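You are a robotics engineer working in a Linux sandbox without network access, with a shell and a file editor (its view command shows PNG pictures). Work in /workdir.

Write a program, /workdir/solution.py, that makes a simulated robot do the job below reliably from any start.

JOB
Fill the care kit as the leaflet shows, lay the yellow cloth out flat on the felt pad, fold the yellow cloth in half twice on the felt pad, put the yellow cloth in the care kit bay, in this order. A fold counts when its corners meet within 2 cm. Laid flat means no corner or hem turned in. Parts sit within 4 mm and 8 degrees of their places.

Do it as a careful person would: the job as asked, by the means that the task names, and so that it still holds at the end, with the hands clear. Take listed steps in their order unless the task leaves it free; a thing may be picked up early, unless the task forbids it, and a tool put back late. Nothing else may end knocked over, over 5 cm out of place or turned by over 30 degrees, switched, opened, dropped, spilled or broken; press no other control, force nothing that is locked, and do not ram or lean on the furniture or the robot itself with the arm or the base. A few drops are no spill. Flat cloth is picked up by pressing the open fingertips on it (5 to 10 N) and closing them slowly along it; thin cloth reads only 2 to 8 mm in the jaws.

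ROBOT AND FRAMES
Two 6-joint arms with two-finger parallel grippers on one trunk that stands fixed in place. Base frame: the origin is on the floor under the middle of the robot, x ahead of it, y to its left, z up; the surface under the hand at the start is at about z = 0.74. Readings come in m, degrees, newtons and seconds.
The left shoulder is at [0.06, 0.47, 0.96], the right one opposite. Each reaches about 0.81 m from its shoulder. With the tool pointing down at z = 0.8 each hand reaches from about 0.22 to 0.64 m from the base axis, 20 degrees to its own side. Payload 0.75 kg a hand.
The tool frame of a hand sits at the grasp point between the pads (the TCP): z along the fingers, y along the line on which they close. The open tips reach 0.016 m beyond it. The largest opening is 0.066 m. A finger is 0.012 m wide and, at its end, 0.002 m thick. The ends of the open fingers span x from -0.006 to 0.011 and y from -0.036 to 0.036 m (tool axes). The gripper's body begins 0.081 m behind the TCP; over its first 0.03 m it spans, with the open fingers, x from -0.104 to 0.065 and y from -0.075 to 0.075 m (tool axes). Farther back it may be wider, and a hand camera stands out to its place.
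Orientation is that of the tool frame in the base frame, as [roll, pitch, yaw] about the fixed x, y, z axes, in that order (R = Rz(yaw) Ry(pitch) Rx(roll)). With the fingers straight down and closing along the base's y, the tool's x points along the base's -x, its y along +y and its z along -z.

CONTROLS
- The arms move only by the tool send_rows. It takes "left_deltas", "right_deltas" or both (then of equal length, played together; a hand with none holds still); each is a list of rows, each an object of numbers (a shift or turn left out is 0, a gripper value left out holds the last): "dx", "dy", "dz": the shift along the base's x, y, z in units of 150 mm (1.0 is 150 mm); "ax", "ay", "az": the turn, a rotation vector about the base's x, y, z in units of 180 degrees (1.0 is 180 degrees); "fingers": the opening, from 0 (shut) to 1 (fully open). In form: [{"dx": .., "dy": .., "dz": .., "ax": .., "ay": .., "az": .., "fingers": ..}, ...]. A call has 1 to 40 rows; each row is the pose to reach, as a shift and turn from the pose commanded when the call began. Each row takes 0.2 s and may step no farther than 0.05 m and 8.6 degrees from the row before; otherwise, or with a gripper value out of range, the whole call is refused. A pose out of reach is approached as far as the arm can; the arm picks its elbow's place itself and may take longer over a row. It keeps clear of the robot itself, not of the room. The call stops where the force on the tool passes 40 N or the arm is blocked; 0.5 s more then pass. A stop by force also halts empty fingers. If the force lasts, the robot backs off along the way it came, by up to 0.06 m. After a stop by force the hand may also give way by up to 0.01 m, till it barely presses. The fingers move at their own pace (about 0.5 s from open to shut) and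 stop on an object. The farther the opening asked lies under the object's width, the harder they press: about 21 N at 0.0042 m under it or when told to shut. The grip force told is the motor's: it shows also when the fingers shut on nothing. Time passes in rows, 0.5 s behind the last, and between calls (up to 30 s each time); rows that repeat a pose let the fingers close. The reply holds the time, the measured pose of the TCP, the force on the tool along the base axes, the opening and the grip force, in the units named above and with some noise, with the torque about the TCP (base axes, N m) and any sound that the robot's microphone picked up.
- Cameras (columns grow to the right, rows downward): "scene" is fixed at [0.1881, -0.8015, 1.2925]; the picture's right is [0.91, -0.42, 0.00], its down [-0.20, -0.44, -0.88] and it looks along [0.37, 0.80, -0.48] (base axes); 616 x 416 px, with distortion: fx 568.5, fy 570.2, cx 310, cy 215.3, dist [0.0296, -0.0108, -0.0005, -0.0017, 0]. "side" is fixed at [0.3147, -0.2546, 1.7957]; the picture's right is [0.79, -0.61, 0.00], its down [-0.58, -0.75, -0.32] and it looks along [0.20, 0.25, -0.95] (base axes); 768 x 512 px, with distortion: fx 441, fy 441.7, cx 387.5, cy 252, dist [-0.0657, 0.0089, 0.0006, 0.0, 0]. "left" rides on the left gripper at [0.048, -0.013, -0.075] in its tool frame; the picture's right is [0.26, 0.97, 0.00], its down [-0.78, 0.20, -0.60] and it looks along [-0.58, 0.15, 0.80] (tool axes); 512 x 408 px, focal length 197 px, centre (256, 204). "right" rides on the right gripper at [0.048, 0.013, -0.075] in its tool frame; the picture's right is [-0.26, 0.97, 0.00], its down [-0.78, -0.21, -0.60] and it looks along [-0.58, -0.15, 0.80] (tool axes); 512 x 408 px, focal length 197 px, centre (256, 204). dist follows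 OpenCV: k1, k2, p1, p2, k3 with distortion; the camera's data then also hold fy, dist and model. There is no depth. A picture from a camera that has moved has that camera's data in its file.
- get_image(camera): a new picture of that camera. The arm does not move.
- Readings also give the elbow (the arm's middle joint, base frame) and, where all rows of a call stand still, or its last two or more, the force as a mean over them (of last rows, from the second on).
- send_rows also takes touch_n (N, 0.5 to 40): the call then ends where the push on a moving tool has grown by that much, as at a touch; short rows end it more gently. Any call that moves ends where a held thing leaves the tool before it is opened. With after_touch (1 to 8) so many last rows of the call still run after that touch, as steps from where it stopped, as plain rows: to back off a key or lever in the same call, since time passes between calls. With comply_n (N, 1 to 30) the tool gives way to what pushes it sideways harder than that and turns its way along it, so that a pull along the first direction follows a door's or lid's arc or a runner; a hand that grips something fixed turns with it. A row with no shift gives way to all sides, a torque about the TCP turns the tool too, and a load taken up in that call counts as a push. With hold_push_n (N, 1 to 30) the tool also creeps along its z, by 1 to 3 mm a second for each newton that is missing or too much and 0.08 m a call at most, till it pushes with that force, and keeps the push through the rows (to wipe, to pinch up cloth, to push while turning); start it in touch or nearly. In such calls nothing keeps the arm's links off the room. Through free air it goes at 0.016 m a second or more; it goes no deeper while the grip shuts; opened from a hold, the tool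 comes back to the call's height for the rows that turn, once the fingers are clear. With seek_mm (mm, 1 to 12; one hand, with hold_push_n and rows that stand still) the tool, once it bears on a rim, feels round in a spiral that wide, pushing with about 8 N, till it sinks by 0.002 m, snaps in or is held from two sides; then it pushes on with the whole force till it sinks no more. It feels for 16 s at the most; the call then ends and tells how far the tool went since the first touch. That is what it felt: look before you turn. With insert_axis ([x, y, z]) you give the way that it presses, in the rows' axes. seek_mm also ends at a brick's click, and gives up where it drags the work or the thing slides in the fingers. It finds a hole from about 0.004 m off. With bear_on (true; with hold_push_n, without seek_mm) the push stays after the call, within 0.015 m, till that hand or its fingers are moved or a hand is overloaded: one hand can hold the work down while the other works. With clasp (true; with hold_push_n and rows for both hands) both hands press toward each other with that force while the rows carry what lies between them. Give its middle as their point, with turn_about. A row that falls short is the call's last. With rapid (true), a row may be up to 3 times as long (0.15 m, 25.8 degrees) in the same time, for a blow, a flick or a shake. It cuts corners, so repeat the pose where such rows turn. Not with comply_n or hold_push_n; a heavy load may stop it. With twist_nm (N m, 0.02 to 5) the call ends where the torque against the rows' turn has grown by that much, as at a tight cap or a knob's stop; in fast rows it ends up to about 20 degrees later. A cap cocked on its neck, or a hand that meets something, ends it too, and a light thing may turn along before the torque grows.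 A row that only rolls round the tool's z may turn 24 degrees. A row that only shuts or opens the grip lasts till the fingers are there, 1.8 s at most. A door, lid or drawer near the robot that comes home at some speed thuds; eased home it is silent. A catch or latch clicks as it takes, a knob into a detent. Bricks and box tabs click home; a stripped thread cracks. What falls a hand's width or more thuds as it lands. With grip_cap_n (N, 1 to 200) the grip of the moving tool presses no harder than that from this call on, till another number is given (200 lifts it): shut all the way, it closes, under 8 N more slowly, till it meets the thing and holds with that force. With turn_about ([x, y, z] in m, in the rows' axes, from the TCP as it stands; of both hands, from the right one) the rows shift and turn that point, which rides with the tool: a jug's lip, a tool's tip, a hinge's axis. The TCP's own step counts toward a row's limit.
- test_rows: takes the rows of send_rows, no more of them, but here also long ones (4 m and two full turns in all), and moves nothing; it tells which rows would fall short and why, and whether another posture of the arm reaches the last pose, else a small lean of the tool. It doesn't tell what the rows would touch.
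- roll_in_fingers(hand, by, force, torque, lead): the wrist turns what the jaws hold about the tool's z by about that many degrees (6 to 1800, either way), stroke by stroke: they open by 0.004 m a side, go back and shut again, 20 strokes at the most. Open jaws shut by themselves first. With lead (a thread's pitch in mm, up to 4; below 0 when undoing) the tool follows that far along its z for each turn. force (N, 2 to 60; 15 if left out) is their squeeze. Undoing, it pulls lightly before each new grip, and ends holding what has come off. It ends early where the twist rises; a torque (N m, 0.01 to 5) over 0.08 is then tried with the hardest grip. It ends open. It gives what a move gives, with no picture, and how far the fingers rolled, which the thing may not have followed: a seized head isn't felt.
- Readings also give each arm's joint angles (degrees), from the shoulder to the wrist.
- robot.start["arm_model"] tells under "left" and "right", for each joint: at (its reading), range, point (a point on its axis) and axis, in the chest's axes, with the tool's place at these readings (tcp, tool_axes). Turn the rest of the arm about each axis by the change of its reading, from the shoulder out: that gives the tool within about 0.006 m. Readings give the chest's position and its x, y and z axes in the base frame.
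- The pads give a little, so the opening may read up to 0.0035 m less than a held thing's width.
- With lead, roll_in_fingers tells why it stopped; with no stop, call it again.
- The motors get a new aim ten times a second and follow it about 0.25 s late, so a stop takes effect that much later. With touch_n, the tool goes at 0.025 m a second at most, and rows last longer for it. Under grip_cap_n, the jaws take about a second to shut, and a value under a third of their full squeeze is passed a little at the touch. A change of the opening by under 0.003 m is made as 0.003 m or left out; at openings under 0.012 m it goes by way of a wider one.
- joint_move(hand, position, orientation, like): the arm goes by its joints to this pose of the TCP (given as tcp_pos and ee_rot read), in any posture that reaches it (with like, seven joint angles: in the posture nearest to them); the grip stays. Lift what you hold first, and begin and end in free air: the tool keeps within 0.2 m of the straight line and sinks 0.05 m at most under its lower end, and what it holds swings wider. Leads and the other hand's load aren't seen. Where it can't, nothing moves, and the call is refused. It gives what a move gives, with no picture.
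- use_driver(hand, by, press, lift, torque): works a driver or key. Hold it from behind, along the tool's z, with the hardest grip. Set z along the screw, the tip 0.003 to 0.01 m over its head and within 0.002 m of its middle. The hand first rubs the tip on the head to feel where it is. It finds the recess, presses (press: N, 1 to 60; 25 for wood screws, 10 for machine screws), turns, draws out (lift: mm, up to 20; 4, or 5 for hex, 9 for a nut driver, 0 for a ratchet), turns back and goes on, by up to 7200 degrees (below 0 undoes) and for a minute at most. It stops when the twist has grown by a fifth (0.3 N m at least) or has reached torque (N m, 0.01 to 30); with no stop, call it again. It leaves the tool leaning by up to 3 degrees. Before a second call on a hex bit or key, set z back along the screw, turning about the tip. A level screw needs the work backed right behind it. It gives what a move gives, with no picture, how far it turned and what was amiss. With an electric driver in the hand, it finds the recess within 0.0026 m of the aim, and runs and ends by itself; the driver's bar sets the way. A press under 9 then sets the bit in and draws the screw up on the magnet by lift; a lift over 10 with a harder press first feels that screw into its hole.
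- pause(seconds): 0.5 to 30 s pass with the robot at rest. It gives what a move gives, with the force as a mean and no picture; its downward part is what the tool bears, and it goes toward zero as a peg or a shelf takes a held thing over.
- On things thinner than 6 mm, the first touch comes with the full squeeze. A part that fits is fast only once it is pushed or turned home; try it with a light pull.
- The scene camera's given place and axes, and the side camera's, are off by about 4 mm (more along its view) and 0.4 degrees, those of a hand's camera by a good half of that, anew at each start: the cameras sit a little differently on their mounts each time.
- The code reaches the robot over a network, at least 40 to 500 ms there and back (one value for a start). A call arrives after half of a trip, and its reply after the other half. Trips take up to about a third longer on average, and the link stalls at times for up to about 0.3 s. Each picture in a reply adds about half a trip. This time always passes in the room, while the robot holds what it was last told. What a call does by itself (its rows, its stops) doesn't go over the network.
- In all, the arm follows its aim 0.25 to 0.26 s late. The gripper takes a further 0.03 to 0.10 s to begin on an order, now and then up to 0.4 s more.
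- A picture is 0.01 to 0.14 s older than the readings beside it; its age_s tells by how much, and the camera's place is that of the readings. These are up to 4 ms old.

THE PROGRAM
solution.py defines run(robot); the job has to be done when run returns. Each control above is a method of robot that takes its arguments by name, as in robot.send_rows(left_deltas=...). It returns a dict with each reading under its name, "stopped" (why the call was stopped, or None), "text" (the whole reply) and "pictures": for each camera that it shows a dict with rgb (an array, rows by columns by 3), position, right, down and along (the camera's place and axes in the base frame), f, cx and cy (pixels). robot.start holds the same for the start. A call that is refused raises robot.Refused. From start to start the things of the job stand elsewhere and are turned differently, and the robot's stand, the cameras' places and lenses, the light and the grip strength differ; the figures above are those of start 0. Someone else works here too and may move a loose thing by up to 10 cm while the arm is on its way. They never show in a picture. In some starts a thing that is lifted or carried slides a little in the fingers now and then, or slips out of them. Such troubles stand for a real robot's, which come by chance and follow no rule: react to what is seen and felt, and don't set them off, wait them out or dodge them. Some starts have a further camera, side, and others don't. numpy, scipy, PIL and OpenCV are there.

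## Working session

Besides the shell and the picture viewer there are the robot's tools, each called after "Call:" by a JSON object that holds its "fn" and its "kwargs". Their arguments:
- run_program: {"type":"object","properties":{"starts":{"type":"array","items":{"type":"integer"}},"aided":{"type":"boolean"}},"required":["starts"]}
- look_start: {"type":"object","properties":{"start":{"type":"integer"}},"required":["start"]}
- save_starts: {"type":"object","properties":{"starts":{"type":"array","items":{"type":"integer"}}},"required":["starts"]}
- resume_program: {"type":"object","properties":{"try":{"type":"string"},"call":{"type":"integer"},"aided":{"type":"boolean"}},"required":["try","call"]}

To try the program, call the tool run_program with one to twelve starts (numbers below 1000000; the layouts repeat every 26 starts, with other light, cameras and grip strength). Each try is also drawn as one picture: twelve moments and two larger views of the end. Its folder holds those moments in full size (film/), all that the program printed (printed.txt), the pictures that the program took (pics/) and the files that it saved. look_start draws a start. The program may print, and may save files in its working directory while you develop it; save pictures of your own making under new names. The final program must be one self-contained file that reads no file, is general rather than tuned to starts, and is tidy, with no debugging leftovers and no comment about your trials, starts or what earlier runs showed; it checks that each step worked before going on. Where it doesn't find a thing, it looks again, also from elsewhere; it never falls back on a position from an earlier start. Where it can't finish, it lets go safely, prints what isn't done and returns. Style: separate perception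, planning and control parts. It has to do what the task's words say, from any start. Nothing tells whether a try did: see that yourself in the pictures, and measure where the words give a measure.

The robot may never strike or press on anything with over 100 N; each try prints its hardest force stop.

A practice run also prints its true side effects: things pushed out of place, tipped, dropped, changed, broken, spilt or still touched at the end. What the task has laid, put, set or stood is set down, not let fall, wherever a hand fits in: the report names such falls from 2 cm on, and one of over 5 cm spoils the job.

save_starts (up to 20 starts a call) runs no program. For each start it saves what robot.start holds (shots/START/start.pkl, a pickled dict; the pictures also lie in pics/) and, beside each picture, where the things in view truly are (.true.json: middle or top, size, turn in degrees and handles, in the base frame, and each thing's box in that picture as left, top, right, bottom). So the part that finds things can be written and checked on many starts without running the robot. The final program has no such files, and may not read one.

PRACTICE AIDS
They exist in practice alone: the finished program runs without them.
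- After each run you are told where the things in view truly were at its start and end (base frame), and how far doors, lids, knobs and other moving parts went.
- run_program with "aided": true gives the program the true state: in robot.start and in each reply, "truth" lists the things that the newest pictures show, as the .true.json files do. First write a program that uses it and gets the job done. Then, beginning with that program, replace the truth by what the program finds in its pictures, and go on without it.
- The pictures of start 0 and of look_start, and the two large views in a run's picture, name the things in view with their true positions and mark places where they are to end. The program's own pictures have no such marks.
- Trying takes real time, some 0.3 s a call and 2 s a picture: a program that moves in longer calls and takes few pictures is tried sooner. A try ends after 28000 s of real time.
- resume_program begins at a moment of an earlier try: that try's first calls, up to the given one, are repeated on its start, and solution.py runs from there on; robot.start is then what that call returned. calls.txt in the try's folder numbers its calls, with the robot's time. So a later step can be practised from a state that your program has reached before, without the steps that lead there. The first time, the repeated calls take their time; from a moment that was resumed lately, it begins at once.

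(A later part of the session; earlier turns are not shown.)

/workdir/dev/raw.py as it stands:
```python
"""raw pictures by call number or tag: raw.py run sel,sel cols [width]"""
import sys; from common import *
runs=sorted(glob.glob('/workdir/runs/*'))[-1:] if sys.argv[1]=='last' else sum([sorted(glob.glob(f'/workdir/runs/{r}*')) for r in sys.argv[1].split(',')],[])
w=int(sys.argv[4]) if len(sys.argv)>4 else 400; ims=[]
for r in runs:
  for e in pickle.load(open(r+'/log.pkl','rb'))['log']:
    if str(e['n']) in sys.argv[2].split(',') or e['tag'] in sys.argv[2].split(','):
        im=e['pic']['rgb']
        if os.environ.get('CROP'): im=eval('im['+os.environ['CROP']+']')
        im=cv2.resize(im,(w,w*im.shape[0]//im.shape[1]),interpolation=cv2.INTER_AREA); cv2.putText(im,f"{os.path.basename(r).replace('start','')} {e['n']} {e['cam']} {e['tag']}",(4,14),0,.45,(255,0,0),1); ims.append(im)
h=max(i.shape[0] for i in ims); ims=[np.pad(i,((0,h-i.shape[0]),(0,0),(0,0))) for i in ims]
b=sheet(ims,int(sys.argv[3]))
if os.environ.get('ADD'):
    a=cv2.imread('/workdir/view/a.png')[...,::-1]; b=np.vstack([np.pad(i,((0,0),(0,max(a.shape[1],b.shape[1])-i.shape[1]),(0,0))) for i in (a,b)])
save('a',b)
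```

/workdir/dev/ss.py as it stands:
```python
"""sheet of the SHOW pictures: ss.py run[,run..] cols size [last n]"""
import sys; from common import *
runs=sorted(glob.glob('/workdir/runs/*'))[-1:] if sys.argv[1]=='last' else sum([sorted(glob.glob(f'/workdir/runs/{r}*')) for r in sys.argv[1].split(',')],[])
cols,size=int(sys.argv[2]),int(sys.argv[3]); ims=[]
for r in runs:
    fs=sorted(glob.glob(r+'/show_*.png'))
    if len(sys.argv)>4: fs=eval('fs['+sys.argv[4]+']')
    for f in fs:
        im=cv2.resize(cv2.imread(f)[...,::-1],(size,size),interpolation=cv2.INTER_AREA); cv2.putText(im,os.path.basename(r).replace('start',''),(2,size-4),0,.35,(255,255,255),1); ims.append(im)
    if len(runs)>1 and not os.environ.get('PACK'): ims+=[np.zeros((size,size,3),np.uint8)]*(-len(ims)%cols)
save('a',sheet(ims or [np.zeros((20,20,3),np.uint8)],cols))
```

```bash
cd /workdir; for d in $(ls -d runs/* | tail -6); do echo == $d; grep -v -E "choose|hover|pressed|^ck|find|reg " $d/log.txt | cut -c1-170; done
```

```text
== runs/083_start1
shape 0.208 [0.42 0.68] 0.73 [1.2, 2.2, 1.8, 2.6] (0.2, [[0, 0, 0], [55, -70, 0], [-25, -19, 25], [107, 103, 4]], [40, 89, 98, 149, 181, 181])
[29] t=34 unravel
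  pinch left [-0.5 -1.5  2.7] gap 0.0012
lane [0.324 0.028 0.743] 80 0.0
  trails [ 0.024 -0.037 -0.   ]
  pinch right [2.6 1.1 3.2] gap 0.0022
lane [0.314 0.017 0.743] 0 0.0
  pinch left [3.6 4.  2. ] gap 0.0025
[66] t=103 turn_over
lane [0.304 0.017 0.743] 0 0.1
shape 0.586 [0.81 0.99] 0.73 [0.3, 1.0, 2.6, 0.5] (0.59, [[0, 0, 0], [15, -229, 6], [-99, -294, -5], [-229, -51, -4]], [132, 230, 235, 276, 302, 310])
  pinch right [ 8.2 -1.9  4.9] gap 0.0
MISHAP the cloth is not in the fingers
[83] t=135 put_down
shape 0.591 [0.82 1.  ] 0.72 [0.7, 0.8, 2.4, 0.4] (0.6, [[0, 0, 0], [18, -229, 7], [-89, -302, -3], [-229, -63, -3]], [130, 230, 238, 277, 298, 315])
  pinch right [ 7.2 -2.4  2.2] gap 0.0015
  pinch left [ 0.  -3.7  1.9] gap 0.0
MISHAP the cloth is not in the fingers
[105] t=168 put_down
shape 0.604 [0.85 1.  ] 0.71 [0.4, 0.8, 1.6, 0.3] (0.61, [[0, 0, 0], [11, -229, 7], [-101, -294, -4], [-240, -57, 2]], [130, 229, 247, 275, 304, 311])
  pinch right [ 5.7 -0.9  1.6] gap 0.0019
  pinch left [ 1.3 -3.3  1.8] gap 0.0022
lane [ 0.344 -0.013  0.743] 0 0.7
shape 0.986 [1.   1.01] 0.98 [0.4, 0.9, 0.7, 0.6] (1.0, [[0, 0, 0], [-9, -274, 8], [-276, -273, -3], [-271, -1, -1]], [267, 271, 272, 274, 378, 388])
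[142] t=234 slide
  slide [0.59  0.145 0.744] [0.647 0.151 0.743] -1
shape 0.999 [1.02 1.01] 0.97 [0.6, 0.9, 0.6, 0.3] (0.99, [[0, 0, 0], [-15, -274, 9], [-285, -267, 2], [-275, 5, 2]], [270, 272, 275, 275, 381, 391])
[152] t=247 fold_once
  pinch right [0.9 1.6 1.9] gap 0.0025
  pinch left [ 1.8 -0.3  1.3] gap 0.0025
lane [0.414 0.007 0.743] 0 0.0
  below [ 0.005 -0.017  0.   ] [-28, -22, -9]
MISHAP the lower corners are not made out
[172] t=279 put_down
shape 0.562 [0.59 1.08] 0.88 [1.2, 0.6, 0.5, 0.2] (0.56, [[0, 0, 0], [83, -245, -2], [61, -237, 8], [76, 28, -2]], [25, 81, 245, 259, 266, 273])
  pinch right [1.  2.4 3.2] gap 0.0022
  pinch left [1.6 0.3 1.7] gap 0.0025
lane [ 0.344 -0.013  0.743] 0 0.7
shape 0.886 [0.99 1.01] 0.89 [0.8, 1.2, 0.5, 0.3] (0.9, [[0, 0, 0], [44, -262, 1], [222, -306, 1], [271, -37, 3]], [183, 266, 273, 274, 320, 378])
[218] t=356 slide
  slide [0.552 0.13  0.743] [0.629 0.177 0.743] -9
shape 0.961 [0.99 1.  ] 0.97 [0.8, 0.6, 0.6, 0.5] (0.96, [[0, 0, 0], [-29, -266, -4], [226, -302, 2], [263, -29, -3]], [258, 265, 268, 276, 376, 377])
[231] t=374 slide
  slide [0.636 0.136 0.744] [0.645 0.15  0.743] -7
shape 0.965 [1.   0.99] 0.97 [0.9, 0.6, 0.5, 0.4] (0.96, [[0, 0, 0], [-22, -265, -3], [243, -293, 2], [266, -21, -3]], [266, 267, 267, 273, 377, 381])
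[243] t=388 fold_once
  pinch right [-0.8  1.8  2.3] gap 0.0006
  pinch left [1.3 1.6 1.3] gap 0.0025
lane [0.414 0.007 0.743] 0 0.0
  below [-0.015  0.025  0.   ] [3, -1, -1]
  below [-0.018  0.012  0.   ] [-2, -2, -3]
shape 0.509 [0.51 1.04] 0.96 [1.1, 0.6, 0.8, 0.5] (0.51, [[0, 0, 0], [-17, -275, -3], [-31, -269, -9], [3, 6, -6]], [9, 16, 271, 276, 277, 282])
[275] t=440 fold_again
  scoop left [-0.8 -1.4  1.9] gap 0.0022
shape 0.357 [0.61 0.87] 0.67 [0.3, inf, 0.6, 1.3] (0.36, [[0, 0, 0], [38, 2, 12], [-71, -157, -7], [3, 1, -7]], [8, 40, 40, 172, 174, 194])
[289] t=464 unravel
  pinch left [-0.5 -1.2  2.4] gap 0.0087
lane [0.325 0.028 0.743] 80 0.0
  trails [-0.007 -0.057 -0.   ]
  pinch right [ 5.7 -0.4  3.4] gap 0.0
MISHAP the cloth is not in the fingers
[311] t=501 put_down
shape 0.441 [0.53 1.13] 0.74 [0.4, inf, 1.7, 2.4] (0.45, [[0, 0, 0], [17, 179, 12], [15, 72, 4], [54, -118, 0]], [74, 107, 130, 180, 194, 300])
[322] t=518 unravel
  pinch left [5.7 4.1 3.5] gap 0.0028
lane [0.324 0.028 0.743] 80 0.0
  trails [0.038 0.052 0.   ]
  pinch right [ 1.7 -2.2 -0.3] gap 0.0077
lane [0.314 0.018 0.743] 0 0.0
  pinch left [2.3 2.1 2. ] gap 0.0028
[359] t=590 turn_over
lane [0.304 0.018 0.743] 0 0.1
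shape 0.569 [0.88 0.87] 0.74 [2.3, 2.1, 0.9, 0.6] (0.58, [[0, 0, 0], [178, 1, 1], [174, 206, 1], [24, 209, -9]], [150, 178, 205, 211, 259, 270])
[370] t=612 unravel
  pinch left [ 0.7 -0.7  2.2] gap 0.0025
lane [0.324 0.028 0.743] 80 0.0
  trails [ 0.016  0.052 -0.   ]
  pinch right [1.  2.1 1. ] gap 0.0031
lane [0.314 0.018 0.743] 0 0.0
  pinch left [0.3 0.8 1.9] gap 0.0025
[409] t=686 turn_over
lane [0.304 0.018 0.743] 0 0.1
== runs/083_start13
shape 0.204 [0.42 0.68] 0.73 [1.1, 2.0, 2.4, 2.3] (0.2, [[0, 0, 0], [55, -70, 0], [-25, -19, 25], [107, 103, 4]], [40, 89, 98, 149, 181, 181])
[29] t=36 unravel
  pinch left [ 0.5 -1.   0.7] gap 0.0011
lane [0.375 0.074 0.743] 80 0.0
  trails [ 0.022 -0.027  0.   ]
  pinch right [4.4 1.4 6.6] gap 0.0019
lane [0.365 0.064 0.743] 0 0.0
  pinch left [1.3 2.6 1.3] gap 0.0024
[65] t=106 turn_over
lane [0.355 0.064 0.743] 0 0.1
shape 0.601 [0.74 0.98] 0.83 [0.4, 1.2, 1.5, 0.4] (0.62, [[0, 0, 0], [0, -219, -9], [-193, -277, -11], [-206, -29, -11]], [202, 208, 219, 248, 280, 338])
  pinch right [-1.4  3.8  3.8] gap 0.0024
  pinch left [ 2.  -0.9  1.3] gap 0.0024
lane [0.335 0.003 0.743] 0 3.8
shape 0.976 [1. 1.] 0.98 [0.3, 0.7, 0.9, 0.5] (0.99, [[0, 0, 0], [7, -270, -4], [-265, -285, 0], [-270, -11, 0]], [270, 270, 272, 274, 379, 389])
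[102] t=179 slide
  slide [0.571 0.182 0.743] [0.686 0.217 0.743] 1
shape 0.983 [1.01 1.01] 0.96 [0.5, 0.9, 0.6, 0.5] (0.99, [[0, 0, 0], [-13, -272, -2], [-283, -265, 3], [-270, 6, 3]], [270, 270, 271, 272, 379, 388])
[112] t=194 slide
  slide [0.656 0.26  0.744] [0.665 0.277 0.743] -3
shape 0.982 [1.   1.01] 0.97 [0.4, 1.0, 0.6, 0.5] (1.0, [[0, 0, 0], [-20, -271, -2], [-288, -261, 3], [-270, 12, 3]], [268, 270, 272, 274, 378, 389])
[125] t=211 fold_once
  pinch right [-0.6  4.   5. ] gap 0.0027
  pinch left [2.2 3.4 1.3] gap 0.0027
lane [0.445 0.043 0.743] 0 0.1
  below [ 0.019 -0.008  0.   ] [-9, -12, -1]
MISHAP the lower corners are not made out
[145] t=246 put_down
shape 0.585 [0.61 1.06] 0.91 [1.2, 0.5, 0.5, 0.3] (0.59, [[0, 0, 0], [70, -252, -3], [66, -248, 9], [72, 22, 0]], [13, 75, 257, 262, 270, 274])
  pinch right [2.5 1.4 5.1] gap 0.003
  pinch left [1.6 1.8 0.9] gap 0.0024
lane [0.335 0.003 0.743] 0 3.8
shape 0.534 [0.8 1. ] 0.66 [1.5, 0.4, inf, 1.0] (0.55, [[0, 0, 0], [27, -245, -6], [34, -234, 14], [231, -82, 2]], [24, 237, 245, 247, 249, 261])
  pinch right [-1.   3.5  2.8] gap 0.0041
  pinch left [ 2.1 -2.3  1.3] gap 0.0032
[199] t=341 turn_over
lane [0.355 0.064 0.743] 0 0.1
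shape 0.261 [0.42 0.94] 0.66 [2.0, 1.2, 0.6, 3.3] (0.27, [[0, 0, 0], [13, -246, 14], [-22, -258, 8], [-71, -141, -3]], [37, 127, 136, 158, 247, 259])
[210] t=364 unravel
  pinch left [-0.2 -1.8  1.9] gap 0.0016
lane [0.375 0.074 0.743] 80 0.0
  trails [0.095 0.037 0.   ]
MISHAP the cloth is out of reach
[223] t=390 put_down
shape 0.25 [0.51 0.7 ] 0.71 [0.4, 2.2, 1.0, 1.9] (0.26, [[0, 0, 0], [45, -39, -3], [-48, -91, -19], [-25, -5, -19]], [32, 60, 79, 89, 105, 108])
[232] t=405 unravel
  pinch left [ 2.2 -0.2  1.8] gap 0.0035
lane [0.375 0.074 0.743] 80 0.0
  trails [ 0.176 -0.055  0.   ]
MISHAP the cloth is out of reach
[245] t=436 put_down
shape 0.178 [0.47 0.49] 0.78 [0.8, 3.1, 1.1, 0.9] (0.19, [[0, 0, 0], [-24, 17, -45], [-44, 46, -55], [-59, 72, -56]], [30, 37, 54, 66, 84, 109])
[254] t=451 unravel
  pinch left [ 1.2 -3.5  5.2] gap 0.0095
lane [0.375 0.074 0.743] 80 0.0
  trails [ 0.168  0.03  -0.   ]
MISHAP the cloth is out of reach
[266] t=477 put_down
shape 0.185 [0.49 0.48] 0.78 [1.1, inf, 1.3, 2.0] (0.19, [[0, 0, 0], [16, 50, -11], [33, 35, -12], [25, 88, -14]], [23, 39, 50, 54, 54, 93])
[275] t=492 unravel
  pinch left [1.5 0.9 3.5] gap 0.0051
lane [0.375 0.074 0.743] 80 0.0
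  trails [ 0.266 -0.03   0.   ]
MISHAP the cloth is out of reach
[287] t=523 put_down
shape 0.18 [0.55 0.46] 0.72 [inf, 1.2, 3.4, 1.6] (0.2, [[0, 0, 0], [38, -18, 2], [25, -50, 15], [42, -42, 8]], [20, 25, 37, 42, 58, 60])
[296] t=538 unravel
  pinch left [-0.2 -2.7  2.6] gap 0.0046
lane [0.375 0.073 0.743] 80 0.0
  trails [ 0.168 -0.068  0.   ]
MISHAP the cloth is out of reach
[308] t=563 put_down
shape 0.162 [0.44 0.5 ] 0.74 [1.2, 2.0, 3.5, inf] (0.17, [[0, 0, 0], [-44, 45, -38], [-16, 48, -11], [-70, 52, -33]], [27, 39, 52, 58, 74, 93])
[317] t=578 unravel
  pinch left [ 1.7 -1.1  3.2] gap 0.0038
lane [0.375 0.073 0.743] 80 0.0
  trails [ 0.132 -0.012 -0.   ]
MISHAP the cloth is out of reach
[329] t=604 put_down
shape 0.204 [0.45 0.65] 0.71 [3.9, 1.8, 1.5, 0.7] (0.21, [[0, 0, 0], [-20, 119, -7], [0, 121, -15], [-32, 77, -4]], [22, 44, 56, 83, 121, 122])
[338] t=619 unravel
  pinch left [2.6 4.4 2.5] gap 0.0032
lane [0.375 0.074 0.743] 80 0.0
  trails [ 0.196 -0.067  0.   ]
MISHAP the cloth is out of reach
[350] t=644 put_down
== runs/083_start2
shape 0.205 [0.41 0.68] 0.72 [1.1, 1.8, 0.9, 2.3] (0.2, [[0, 0, 0], [55, -70, 0], [-25, -19, 25], [107, 103, 4]], [40, 89, 98, 149, 181, 181])
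[29] t=42 unravel
  pinch left [ 0.4 -0.9  3.3] gap 0.0032
lane [0.321 0.131 0.743] 80 0.0
  trails [ 0.03  -0.008 -0.   ]
  pinch right [4.1 1.8 5.2] gap 0.0021
lane [0.311 0.12  0.743] 0 0.0
  pinch left [0.6 1.1 1.9] gap 0.0021
[64] t=122 turn_over
lane [0.301 0.1   0.743] 0 0.2
shape 0.638 [0.87 0.94] 0.78 [0.7, 1.2, 0.7, 0.4] (0.65, [[0, 0, 0], [209, -3, 2], [196, 260, 6], [-6, 258, 2]], [202, 209, 258, 263, 326, 338])
  pinch right [4.3 1.4 2.4] gap 0.0021
  pinch left [2.1 0.2 2.5] gap 0.0
MISHAP the cloth is not in the fingers
[88] t=168 put_down
shape 0.661 [0.89 0.94] 0.79 [1.3, 1.3, 0.8, 0.5] (0.68, [[0, 0, 0], [199, 3, -2], [185, 266, 2], [-29, 263, -4]], [199, 214, 263, 265, 324, 346])
  pinch right [1.6 1.9 3.1] gap 0.0024
  pinch left [ 2.7 -1.5  1.3] gap 0.0018
lane [0.272 0.091 0.743] -5 4.4
shape 0.93 [1.01 0.99] 0.94 [0.7, 0.9, 0.4, 0.3] (0.94, [[0, 0, 0], [250, -12, -9], [285, 257, -4], [12, 272, -10]], [250, 271, 272, 273, 371, 384])
[126] t=243 slide
  slide [0.525 0.237 0.743] [0.642 0.26  0.743] -2
shape 0.948 [1.01 0.98] 0.95 [0.8, 0.7, 0.5, 0.3] (0.94, [[0, 0, 0], [237, -2, -15], [272, 267, -10], [-2, 266, -13]], [237, 266, 271, 274, 359, 381])
[139] t=263 fold_once
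  pinch right [-0.6  3.5  5.5] gap 0.0028
  pinch left [1.9 3.  2.1] gap 0.0024
lane [0.382 0.092 0.743] 0 0.8
MISHAP the lower corners are not made out
[157] t=299 put_down
shape 0.581 [0.62 1.08] 0.87 [0.3, 0.7, 0.8, 0.2] (0.59, [[0, 0, 0], [-18, -37, -12], [-73, 226, -19], [1, 263, -14]], [43, 83, 238, 263, 269, 301])
  pinch right [-3.3  4.5  3.9] gap 0.0021
  pinch left [ 2.1 -1.3  1.6] gap 0.0024
lane [0.272 0.091 0.743] -5 4.4
shape 0.982 [1.01 1.  ] 0.98 [0.5, 0.9, 0.5, 0.4] (0.99, [[0, 0, 0], [-264, 27, 10], [-244, 298, 1], [32, 269, 6]], [266, 271, 272, 278, 382, 385])
[201] t=380 slide
  slide [0.522 0.233 0.743] [0.638 0.269 0.743] -5
shape 0.994 [1.01 1.  ] 0.98 [0.5, 0.8, 0.7, 0.4] (0.99, [[0, 0, 0], [-269, 29, 9], [-248, 296, 1], [27, 273, 3]], [268, 271, 274, 276, 384, 386])
[214] t=400 slide
  slide [0.621 0.274 0.744] [0.63  0.288 0.743] -5
shape 0.994 [1.01 1.  ] 0.98 [0.5, 0.8, 0.7, 0.5] (0.99, [[0, 0, 0], [-268, 29, 9], [-248, 295, 0], [27, 271, 2]], [267, 270, 272, 276, 382, 385])
[227] t=418 fold_once
[227] t=418 slide
  slide [0.436 0.196 0.744] [0.408 0.182 0.744] -5
shape 0.989 [1.01 1.  ] 0.98 [0.3, 1.0, 0.5, 0.4] (0.99, [[0, 0, 0], [-271, 14, 7], [-256, 286, 1], [19, 266, 4]], [267, 271, 272, 276, 384, 384])
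[242] t=440 fold_once
  pinch right [-0.1  3.3  4.7] gap 0.0024
  pinch left [2.4 1.9 1.2] gap 0.0024
lane [0.382 0.092 0.743] 0 0.9
  below [-0.026  0.02   0.   ] [-1, -5, -12]
  below [-0.009 -0.009  0.   ] [-5, 5, -2]
shape 0.503 [0.51 1.04] 0.95 [0.5, 0.8, 0.6, 0.5] (0.51, [[0, 0, 0], [17, -1, 10], [20, 261, 2], [22, 267, -10]], [14, 20, 262, 262, 268, 269])
[272] t=497 slide
  slide [0.463 0.249 0.744] [0.5   0.258 0.743] -4
shape 0.5 [0.52 1.02] 0.95 [0.6, 0.6, 0.8, 0.2] (0.49, [[0, 0, 0], [18, -2, 8], [12, 251, -1], [4, 260, -13]], [17, 20, 251, 253, 260, 263])
[285] t=515 fold_again
  scoop left [-1.2 -2.1  2.3] gap 0.0018
shape 0.257 [0.53 0.55] 0.9 [0.6, 0.9, 0.5, 2.7] (0.25, [[0, 0, 0], [7, 38, -9], [-10, 13, -3], [-16, 18, -9]], [10, 17, 26, 30, 31, 40])
[299] t=540 stow
  stow left [[0.047, 0.343, 0.017], [-0.0, 0.14, 0.035], [0.0, 0.1, 0.045], [-0.0, 0.02, 0.04], [-0.0, -0.042, 0.025], [-0.0, -0.042, 0.013]]
  scoop left [-1.1 -3.9  2.7] gap 0.0035
shape 0.259 [0.54 0.55] 0.87 [0.4, 1.0, 1.1, 3.2] (0.25, [[0, 0, 0], [8, 33, 1], [-1, 24, 2], [-7, 28, -4]], [9, 13, 17, 24, 29, 34])
[314] t=571 stow
  stow left [[0.01, -0.026, 0.02], [-0.0, -0.042, 0.025], [-0.0, -0.042, 0.013]]
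MISHAP the cloth is out of reach
[314] t=571 put_down
== runs/083_start5
shape 0.203 [0.41 0.68] 0.72 [1.1, 1.7, 2.0, 2.6] (0.2, [[0, 0, 0], [55, -70, 0], [-25, -19, 25], [107, 103, 4]], [40, 89, 98, 149, 181, 181])
[29] t=34 unravel
  pinch left [ 0.7 -0.7  2.1] gap 0.0016
lane [0.324 0.073 0.743] 79 0.0
  trails [ 0.046 -0.038 -0.   ]
  pinch right [4.2 0.2 5.2] gap 0.0026
lane [0.314 0.063 0.743] -1 0.0
  pinch left [3.2 2.9 2.4] gap 0.0029
[65] t=106 turn_over
lane [0.304 0.063 0.743] -1 0.1
shape 0.477 [0.79 0.94] 0.64 [inf, 3.8, 1.6, 0.5] (0.5, [[0, 0, 0], [-19, -241, -4], [-22, -218, -4], [-208, -79, -5]], [23, 219, 223, 232, 242, 249])
[76] t=128 unravel
  pinch left [0.4 0.2 1.6] gap 0.0019
lane [0.324 0.073 0.743] 79 0.0
  trails [ 0.009  0.024 -0.   ]
  pinch right [2.8 0.7 2.4] gap 0.0
MISHAP the cloth is not in the fingers
[96] t=165 put_down
shape 0.526 [0.62 1.06] 0.8 [2.1, inf, inf, 1.6] (0.53, [[0, 0, 0], [-20, -114, -2], [27, 22, -2], [32, 147, 4]], [35, 116, 125, 144, 150, 266])
  pinch right [1.1 0.7 2.1] gap 0.0026
  pinch left [ 2.5 -2.   1.5] gap 0.0026
[121] t=205 turn_over
lane [0.304 0.062 0.743] -1 0.1
shape 0.304 [0.59 0.8 ] 0.64 [0.4, 1.3, 1.4, 1.6] (0.3, [[0, 0, 0], [135, -66, -3], [96, 88, -2], [96, 124, 0]], [36, 130, 150, 157, 159, 194])
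[132] t=227 unravel
  pinch left [1.5 2.4 0.7] gap 0.0019
lane [0.324 0.072 0.743] 79 0.0
  trails [ 0.187 -0.006 -0.   ]
MISHAP the cloth is out of reach
[145] t=252 put_down
shape 0.173 [0.51 0.4 ] 0.85 [2.5, 1.7, 1.4, 0.8] (0.18, [[0, 0, 0], [22, -78, 5], [90, -63, 18], [43, -119, -2]], [47, 71, 76, 81, 111, 127])
[154] t=266 unravel
  pinch left [3.1 0.2 2.1] gap 0.0022
lane [0.324 0.072 0.743] 79 0.0
  trails [0.188 0.    0.   ]
MISHAP the cloth is out of reach
[166] t=291 put_down
shape 0.182 [0.52 0.41] 0.84 [0.8, 0.7, 1.2, 0.4] (0.19, [[0, 0, 0], [12, -83, 10], [77, -72, 18], [35, -122, 0]], [46, 66, 68, 84, 107, 127])
[175] t=305 unravel
  pinch left [ 2.6 -0.2  2.6] gap 0.0026
lane [0.324 0.072 0.743] 79 0.0
  trails [ 0.182 -0.028 -0.   ]
MISHAP the cloth is out of reach
[187] t=334 put_down
shape 0.148 [0.51 0.37] 0.79 [inf, 1.7, 0.9, 2.1] (0.16, [[0, 0, 0], [1, -73, 9], [48, -103, 13], [-5, -106, 0]], [35, 55, 56, 74, 106, 114])
[196] t=348 unravel
  pinch left [ 0.9 -8.5  9.2] gap 0.0019
lane [0.324 0.072 0.743] 79 0.0
  trails [ 0.127 -0.013  0.   ]
MISHAP the cloth is out of reach
[209] t=374 put_down
shape 0.194 [0.36 0.66] 0.81 [1.9, 0.8, inf, 0.6] (0.2, [[0, 0, 0], [61, -32, 10], [93, 60, 3], [102, 43, 5]], [19, 70, 86, 98, 111, 111])
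[218] t=388 unravel
  pinch left [-0.4 -1.5  2.8] gap 0.0026
lane [0.324 0.072 0.743] 79 0.0
  trails [0.081 0.031 0.   ]
  pinch right [-0.7  2.7  5.6] gap 0.0038
lane [0.314 0.062 0.743] -1 0.0
  pinch left [3.  3.9 1.6] gap 0.0013
[253] t=459 turn_over
lane [0.304 0.062 0.743] -1 0.1
shape 0.581 [0.68 0.99] 0.87 [0.7, 1.5, 0.5, 2.7] (0.59, [[0, 0, 0], [12, 243, 0], [172, 256, 4], [173, 14, 3]], [161, 174, 242, 243, 280, 308])
  pinch right [0.9 2.5 2.3] gap 0.0026
  pinch left [ 0.5 -1.4  1. ] gap 0.0026
[277] t=506 turn_over
lane [0.304 0.062 0.743] -1 0.1
shape 0.655 [0.76 0.97] 0.88 [2.0, 1.2, 1.2, 0.4] (0.66, [[0, 0, 0], [19, 260, 8], [-173, 269, -3], [-127, 6, 7]], [127, 193, 261, 267, 293, 320])
  pinch right [0.5 1.8 2.3] gap 0.0022
  pinch left [ 2.4 -1.4  1.1] gap 0.0029
[302] t=550 turn_over
lane [0.304 0.062 0.743] -1 0.1
shape 0.676 [0.76 0.97] 0.92 [1.0, 0.9, 0.7, 2.3] (0.68, [[0, 0, 0], [20, 255, -4], [153, 269, 8], [159, 9, 12]], [134, 160, 256, 260, 283, 310])
  pinch right [2.  0.6 0.3] gap 0.0029
  pinch left [ 1.6 -0.6  0.9] gap 0.0016
[328] t=596 turn_over
lane [0.304 0.062 0.743] -1 0.1
shape 0.659 [0.75 0.97] 0.91 [0.4, 1.9, 1.2, 0.5] (0.67, [[0, 0, 0], [4, 238, 2], [-160, 269, -5], [-152, -2, 7]], [152, 167, 238, 271, 286, 313])
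  pinch right [-0.2  1.5  1.8] gap 0.0019
  pinch left [ 2.3 -1.5  0.9] gap 0.0029
lane [0.324 0.042 0.743] -6 1.8
shape 0.962 [0.99 1.  ] 0.97 [1.9, 0.5, 1.0, 0.4] (0.97, [[0, 0, 0], [27, 259, 9], [-237, 304, -3], [-253, 37, 10]], [256, 261, 268, 268, 357, 385])
  pinch right [-0.2  1.9  1.4] gap 0.0019
  pinch left [4.  4.6 3.5] gap 0.0026
[380] t=690 turn_over
lane [0.304 0.062 0.743] -1 0.1
shape 0.558 [0.67 0.95] 0.88 [1.2, 1.7, 1.1, 1.2] (0.56, [[0, 0, 0], [41, 215, 8], [158, 261, 8], [143, 1, 25]], [126, 145, 219, 238, 261, 305])
  pinch right [-1.7  3.6  2.6] gap 0.0029
  pinch left [ 2.3 -0.7  1.2] gap 0.0
MISHAP the cloth is not in the fingers
[404] t=732 put_down
== runs/083_start6
shape 0.207 [0.42 0.68] 0.73 [1.3, 1.8, 1.9, 2.4] (0.2, [[0, 0, 0], [55, -70, 0], [-25, -19, 25], [107, 103, 4]], [40, 89, 98, 149, 181, 181])
[29] t=44 unravel
  pinch left [-0.3 -0.9  2.5] gap 0.002
lane [0.32  0.028 0.743] 80 0.0
  trails [ 0.033 -0.035 -0.   ]
  pinch right [ 9.5 -1.4  6.8] gap 0.0
MISHAP the cloth is not in the fingers
[50] t=94 put_down
shape 0.396 [0.67 0.87] 0.68 [0.8, 1.3, inf, 1.1] (0.4, [[0, 0, 0], [16, -123, 6], [-37, -86, 13], [53, 65, 3]], [65, 84, 95, 124, 176, 192])
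[61] t=115 unravel
  pinch left [1.  0.1 1.8] gap 0.002
lane [0.32  0.027 0.743] 80 0.0
  trails [ 0.046  0.024 -0.   ]
  pinch right [3.1 0.4 2.9] gap 0.0025
lane [0.31  0.016 0.743] 0 0.0
MISHAP the cloth is out of reach
[92] t=184 put_down
shape 0.373 [0.54 1.04] 0.66 [1.9, 0.9, 2.4, 1.6] (0.39, [[0, 0, 0], [22, 214, 0], [70, 139, 3], [-52, -5, 0]], [52, 89, 156, 189, 215, 231])
  pinch right [2.8 2.  3.1] gap 0.003
  pinch left [ 3.6 -0.5  2.8] gap 0.003
[114] t=226 turn_over
lane [0.301 0.017 0.743] 0 0.1
shape 0.407 [0.75 0.86] 0.64 [0.5, 1.6, inf, 1.2] (0.41, [[0, 0, 0], [182, 86, 28], [123, 35, 3], [157, -87, 3]], [82, 127, 128, 177, 180, 203])
  pinch right [-4.3  4.5  6.4] gap 0.0025
  pinch left [ 5.4 10.1  3.4] gap 0.003
lane [ 0.361 -0.034  0.743] 0 0.5
shape 0.675 [0.87 1.06] 0.73 [1.4, 2.5, inf, 1.2] (0.68, [[0, 0, 0], [66, 230, 20], [137, 235, 0], [229, 100, 20]], [74, 165, 208, 240, 251, 272])
  pinch right [ 4.7 -2.2  1.7] gap 0.0032
  pinch left [-0.4 -4.   3.2] gap 0.004
[165] t=332 turn_over
lane [0.3   0.017 0.743] 0 0.1
shape 0.399 [0.56 1.08] 0.66 [2.4, 2.5, 0.6, inf] (0.4, [[0, 0, 0], [5, 213, 29], [36, 302, -10], [-95, 109, -14]], [102, 145, 151, 215, 233, 304])
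[176] t=356 unravel
  pinch left [ 1.2 -2.3  3.5] gap 0.0008
MISHAP the cloth is not in the fingers
[184] t=377 put_down
shape 0.409 [0.56 1.11] 0.66 [2.4, 2.7, 0.7, inf] (0.41, [[0, 0, 0], [16, 212, 31], [49, 307, -8], [-89, 109, -13]], [108, 141, 154, 215, 241, 311])
  pinch right [2.3 1.5 6. ] gap 0.002
  pinch left [5.3 9.7 1.9] gap 0.0027
[205] t=417 turn_over
lane [0.3   0.017 0.743] 0 0.1
shape 0.22 [0.6  0.64] 0.58 [2.1, 0.8, 1.9, 1.0] (0.22, [[0, 0, 0], [68, 70, 43], [67, 144, 12], [75, -81, 8]], [80, 107, 111, 155, 159, 225])
[216] t=444 unravel
  pinch left [ 3.1 -2.3  6.3] gap 0.0065
lane [0.32  0.027 0.743] 80 0.0
  trails [ 0.157 -0.062 -0.   ]
MISHAP the cloth is out of reach
[229] t=479 put_down
shape 0.227 [0.45 0.68] 0.74 [3.2, 1.5, 2.3, 0.9] (0.22, [[0, 0, 0], [-12, -41, 30], [-87, 48, -3], [9, -79, 20]], [45, 52, 82, 99, 121, 161])
[238] t=496 unravel
  pinch left [2.2 1.4 4.9] gap 0.0107
lane [0.32  0.027 0.743] 80 0.0
  trails [ 0.131 -0.081  0.   ]
MISHAP the cloth is out of reach
[250] t=523 put_down
shape 0.265 [0.49 0.81] 0.67 [0.9, inf, 2.0, 4.2] (0.27, [[0, 0, 0], [-82, 122, -21], [-31, 224, -20], [-72, 71, -3]], [55, 101, 114, 148, 159, 227])
[259] t=541 unravel
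  pinch left [ 1.4 -0.7  2.6] gap 0.003
lane [0.32  0.026 0.743] 80 0.0
  trails [ 0.123 -0.02   0.   ]
MISHAP the cloth is out of reach
[272] t=571 put_down
shape 0.207 [0.45 0.63] 0.72 [2.2, 1.2, 2.1, 0.9] (0.22, [[0, 0, 0], [75, -86, 16], [30, -26, 0], [20, 29, 11]], [37, 40, 57, 77, 115, 128])
[281] t=588 unravel
  pinch left [5.4 2.5 5.6] gap 0.003
lane [0.32  0.026 0.743] 80 0.0
  trails [0.126 0.046 0.   ]
  pinch right [3.4 0.1 4.8] gap 0.002
lane [0.31  0.016 0.743] 0 0.0
  pinch left [2.8 0.9 3.2] gap 0.0
MISHAP the cloth is not in the fingers
[316] t=670 put_down
shape 0.557 [0.98 0.78] 0.73 [0.7, 1.2, 1.7, 2.7] (0.57, [[0, 0, 0], [-25, 243, 0], [88, 281, 16], [171, 171, 18]], [120, 138, 210, 242, 244, 295])
  pinch right [3.  1.5 3.8] gap 0.003
  pinch left [ 2.4 -1.2  3.7] gap 0.0025
[342] t=719 turn_over
lane [0.301 0.017 0.743] 0 0.1
shape 0.356 [0.55 0.95] 0.68 [2.6, 2.2, 1.9, inf] (0.36, [[0, 0, 0], [17, 254, 10], [18, 250, 0], [-91, 106, -3]], [11, 140, 181, 184, 251, 255])
[353] t=748 unravel
  pinch left [-1.5 -2.6  4.1] gap 0.0047
lane [0.321 0.027 0.743] 80 0.0
  trails [ 0.06   0.037 -0.   ]
  pinch right [3.1 1.8 3.8] gap 0.0063
lane [0.311 0.017 0.743] 0 0.0
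  pinch left [ 1.2 -0.2  2.2] gap 0.002
[390] t=831 turn_over
lane [0.301 0.017 0.743] 0 0.1
shape 0.258 [0.52 0.92] 0.54 [2.6, 2.6, 0.9, 3.6] (0.28, [[0, 0, 0], [134, -181, 3], [106, -250, 16], [130, -9, 12]], [76, 131, 172, 225, 242, 272])
  pinch right [10.  -7.5  1.4] gap 0.0045
  pinch left [ 1.5 -2.7  2.7] gap 0.0025
[415] t=893 turn_over
lane [0.301 0.017 0.743] 0 0.1
== runs/083_start9
shape 0.203 [0.41 0.68] 0.73 [1.3, 1.6, 0.6, 2.3] (0.2, [[0, 0, 0], [55, -70, 0], [-25, -19, 25], [107, 103, 4]], [40, 89, 98, 149, 181, 181])
[29] t=43 unravel
  pinch left [-0.1 -0.8  3.5] gap 0.002
lane [0.294 0.149 0.743] 80 2.0
  trails [ 0.03  -0.047 -0.   ]
MISHAP the cloth is out of reach
[42] t=79 put_down
shape 0.356 [0.55 0.98] 0.66 [0.9, 0.6, 1.0, 1.9] (0.36, [[0, 0, 0], [20, -190, 0], [-72, -77, 0], [55, 1, 22]], [59, 105, 146, 151, 191, 195])
[51] t=96 unravel
  pinch left [ 2.3 -1.   3.2] gap 0.0032
lane [0.294 0.149 0.743] 80 2.0
  trails [ 0.151 -0.027 -0.   ]
MISHAP the cloth is out of reach
[64] t=126 put_down
shape 0.184 [0.43 0.58] 0.74 [1.0, 1.0, 2.1, 2.5] (0.19, [[0, 0, 0], [-4, 111, 11], [2, 16, 15], [-81, 38, 5]], [22, 86, 90, 95, 106, 112])
[73] t=142 unravel
  pinch left [ 2.6 -2.2  4. ] gap 0.0037
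lane [0.294 0.149 0.743] 80 2.0
  trails [ 0.166 -0.002 -0.   ]
MISHAP the cloth is out of reach
[85] t=178 put_down
shape 0.186 [0.44 0.57] 0.74 [inf, 3.9, 1.1, 1.3] (0.2, [[0, 0, 0], [21, -113, 21], [6, -15, 4], [37, -156, 12]], [17, 47, 101, 117, 145, 161])
[94] t=195 unravel
  pinch left [2.1 2.4 3. ] gap 0.001
  stop stopped in row 3 (left hand): the held thing left the tool; the commanded pose is now the measured one [0.0]
MISHAP the cloth is not in the fingers
[102] t=214 put_down
shape 0.213 [0.45 0.64] 0.74 [inf, inf, 1.2, 1.8] (0.23, [[0, 0, 0], [26, -114, 22], [32, 5, 1], [39, -161, 10]], [32, 50, 119, 121, 166, 166])
[110] t=228 unravel
  pinch left [ 1.6 -1.2  2.3] gap 0.0025
lane [0.294 0.149 0.743] 80 2.0
  trails [ 0.207  0.006 -0.   ]
MISHAP the cloth is out of reach
[123] t=262 put_down
shape 0.198 [0.47 0.6 ] 0.71 [1.9, inf, 2.0, 1.4] (0.21, [[0, 0, 0], [79, -38, -5], [1, 25, -8], [135, 30, -4]], [26, 88, 88, 100, 134, 138])
[132] t=279 unravel
  pinch left [ 2.3 -2.1  3.8] gap 0.002
lane [0.294 0.149 0.743] 80 2.0
  trails [ 0.087  0.018 -0.   ]
MISHAP the cloth is out of reach
[144] t=309 put_down
shape 0.288 [0.43 0.86] 0.78 [1.1, 2.1, inf, 1.2] (0.3, [[0, 0, 0], [21, 109, 0], [52, 91, 2], [-62, -68, 30]], [36, 97, 105, 111, 198, 198])
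[153] t=325 unravel
  pinch left [ 0.9 -4.5  3.1] gap 0.0027
lane [0.294 0.149 0.743] 80 2.0
  trails [ 0.101 -0.04  -0.   ]
MISHAP the cloth is out of reach
[166] t=355 put_down
shape 0.275 [0.52 0.85] 0.61 [3.4, 0.9, 2.5, 1.5] (0.29, [[0, 0, 0], [32, -46, 13], [-29, 10, 7], [34, 184, 15]], [31, 58, 83, 185, 188, 230])
[175] t=372 unravel
  pinch left [2.  0.7 6.1] gap 0.0073
lane [0.294 0.149 0.743] 80 2.0
  trails [ 0.147 -0.036 -0.   ]
MISHAP the cloth is out of reach
[187] t=401 put_down
shape 0.227 [0.44 0.73] 0.7 [0.7, 0.9, 1.1, 1.9] (0.24, [[0, 0, 0], [-19, -62, 6], [-51, -45, -2], [-79, 119, 19]], [37, 65, 68, 144, 168, 191])
[196] t=418 unravel
  pinch left [4.5 0.3 4.8] gap 0.0077
lane [0.294 0.149 0.743] 80 2.0
  trails [0.133 0.062 0.   ]
MISHAP the cloth is out of reach
[209] t=448 put_down
shape 0.268 [0.67 0.57] 0.7 [2.6, 0.7, 2.6, 1.0] (0.28, [[0, 0, 0], [129, -27, 16], [113, 22, 17], [80, 53, 4]], [47, 52, 95, 96, 116, 133])
[218] t=465 unravel
  pinch left [ 5.2 -4.1  5.9] gap 0.0035
lane [0.294 0.149 0.743] 80 2.0
  trails [0.107 0.053 0.   ]
MISHAP the cloth is out of reach
[230] t=501 put_down
shape 0.233 [0.55 0.67] 0.64 [1.6, inf, 1.1, 2.1] (0.24, [[0, 0, 0], [79, 57, -4], [137, 133, 2], [40, 78, 7]], [46, 88, 96, 97, 112, 191])
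[239] t=518 unravel
  pinch left [3.4 3.7 4.4] gap 0.003
lane [0.294 0.149 0.743] 80 2.0
  trails [0.073 0.063 0.   ]
MISHAP the cloth is out of reach
[252] t=547 put_down
shape 0.254 [0.49 0.82] 0.63 [1.7, 0.9, 0.9, 2.7] (0.27, [[0, 0, 0], [130, 45, -3], [114, 205, -1], [62, 64, 12]], [72, 90, 138, 151, 161, 235])
[261] t=564 unravel
  pinch left [3.5 1.5 4. ] gap 0.0015
lane [0.304 0.149 0.743] 80 2.0
  trails [ 0.136 -0.045 -0.   ]
MISHAP the cloth is out of reach
[273] t=592 put_down
shape 0.223 [0.45 0.65] 0.76 [2.5, 1.1, 1.3, inf] (0.24, [[0, 0, 0], [114, 152, 7], [2, 120, 0], [47, 40, 0]], [62, 92, 117, 120, 131, 190])
[282] t=610 unravel
  pinch left [ 1.5 -2.7  2. ] gap 0.0037
lane [0.304 0.149 0.743] 80 2.0
  trails [ 0.115 -0.021  0.   ]
MISHAP the cloth is out of reach
[294] t=639 put_down
shape 0.242 [0.42 0.74] 0.78 [0.6, 1.0, 4.0, 1.3] (0.25, [[0, 0, 0], [97, 10, 3], [87, 141, 0], [51, 139, 0]], [36, 98, 131, 137, 148, 166])
[303] t=656 unravel
  pinch left [ 2.2 -1.9  2.9] gap 0.008
lane [0.304 0.149 0.743] 80 2.0
  trails [ 0.066 -0.05  -0.   ]
MISHAP the cloth is out of reach
[316] t=691 put_down
```

```bash
cd /workdir; PACK=1 python dev/ss.py 083_start1/,083_start5 8 170 :22 2>/dev/null || true; sed -i 's#f./workdir/runs/{r}\*.#f"/workdir/runs/{r}"+("" if "start" in r else "*")#' dev/ss.py dev/raw.py; PACK=1 python dev/ss.py 083_start1,083_start5 8 170 :24
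```

```text
(no output)
```

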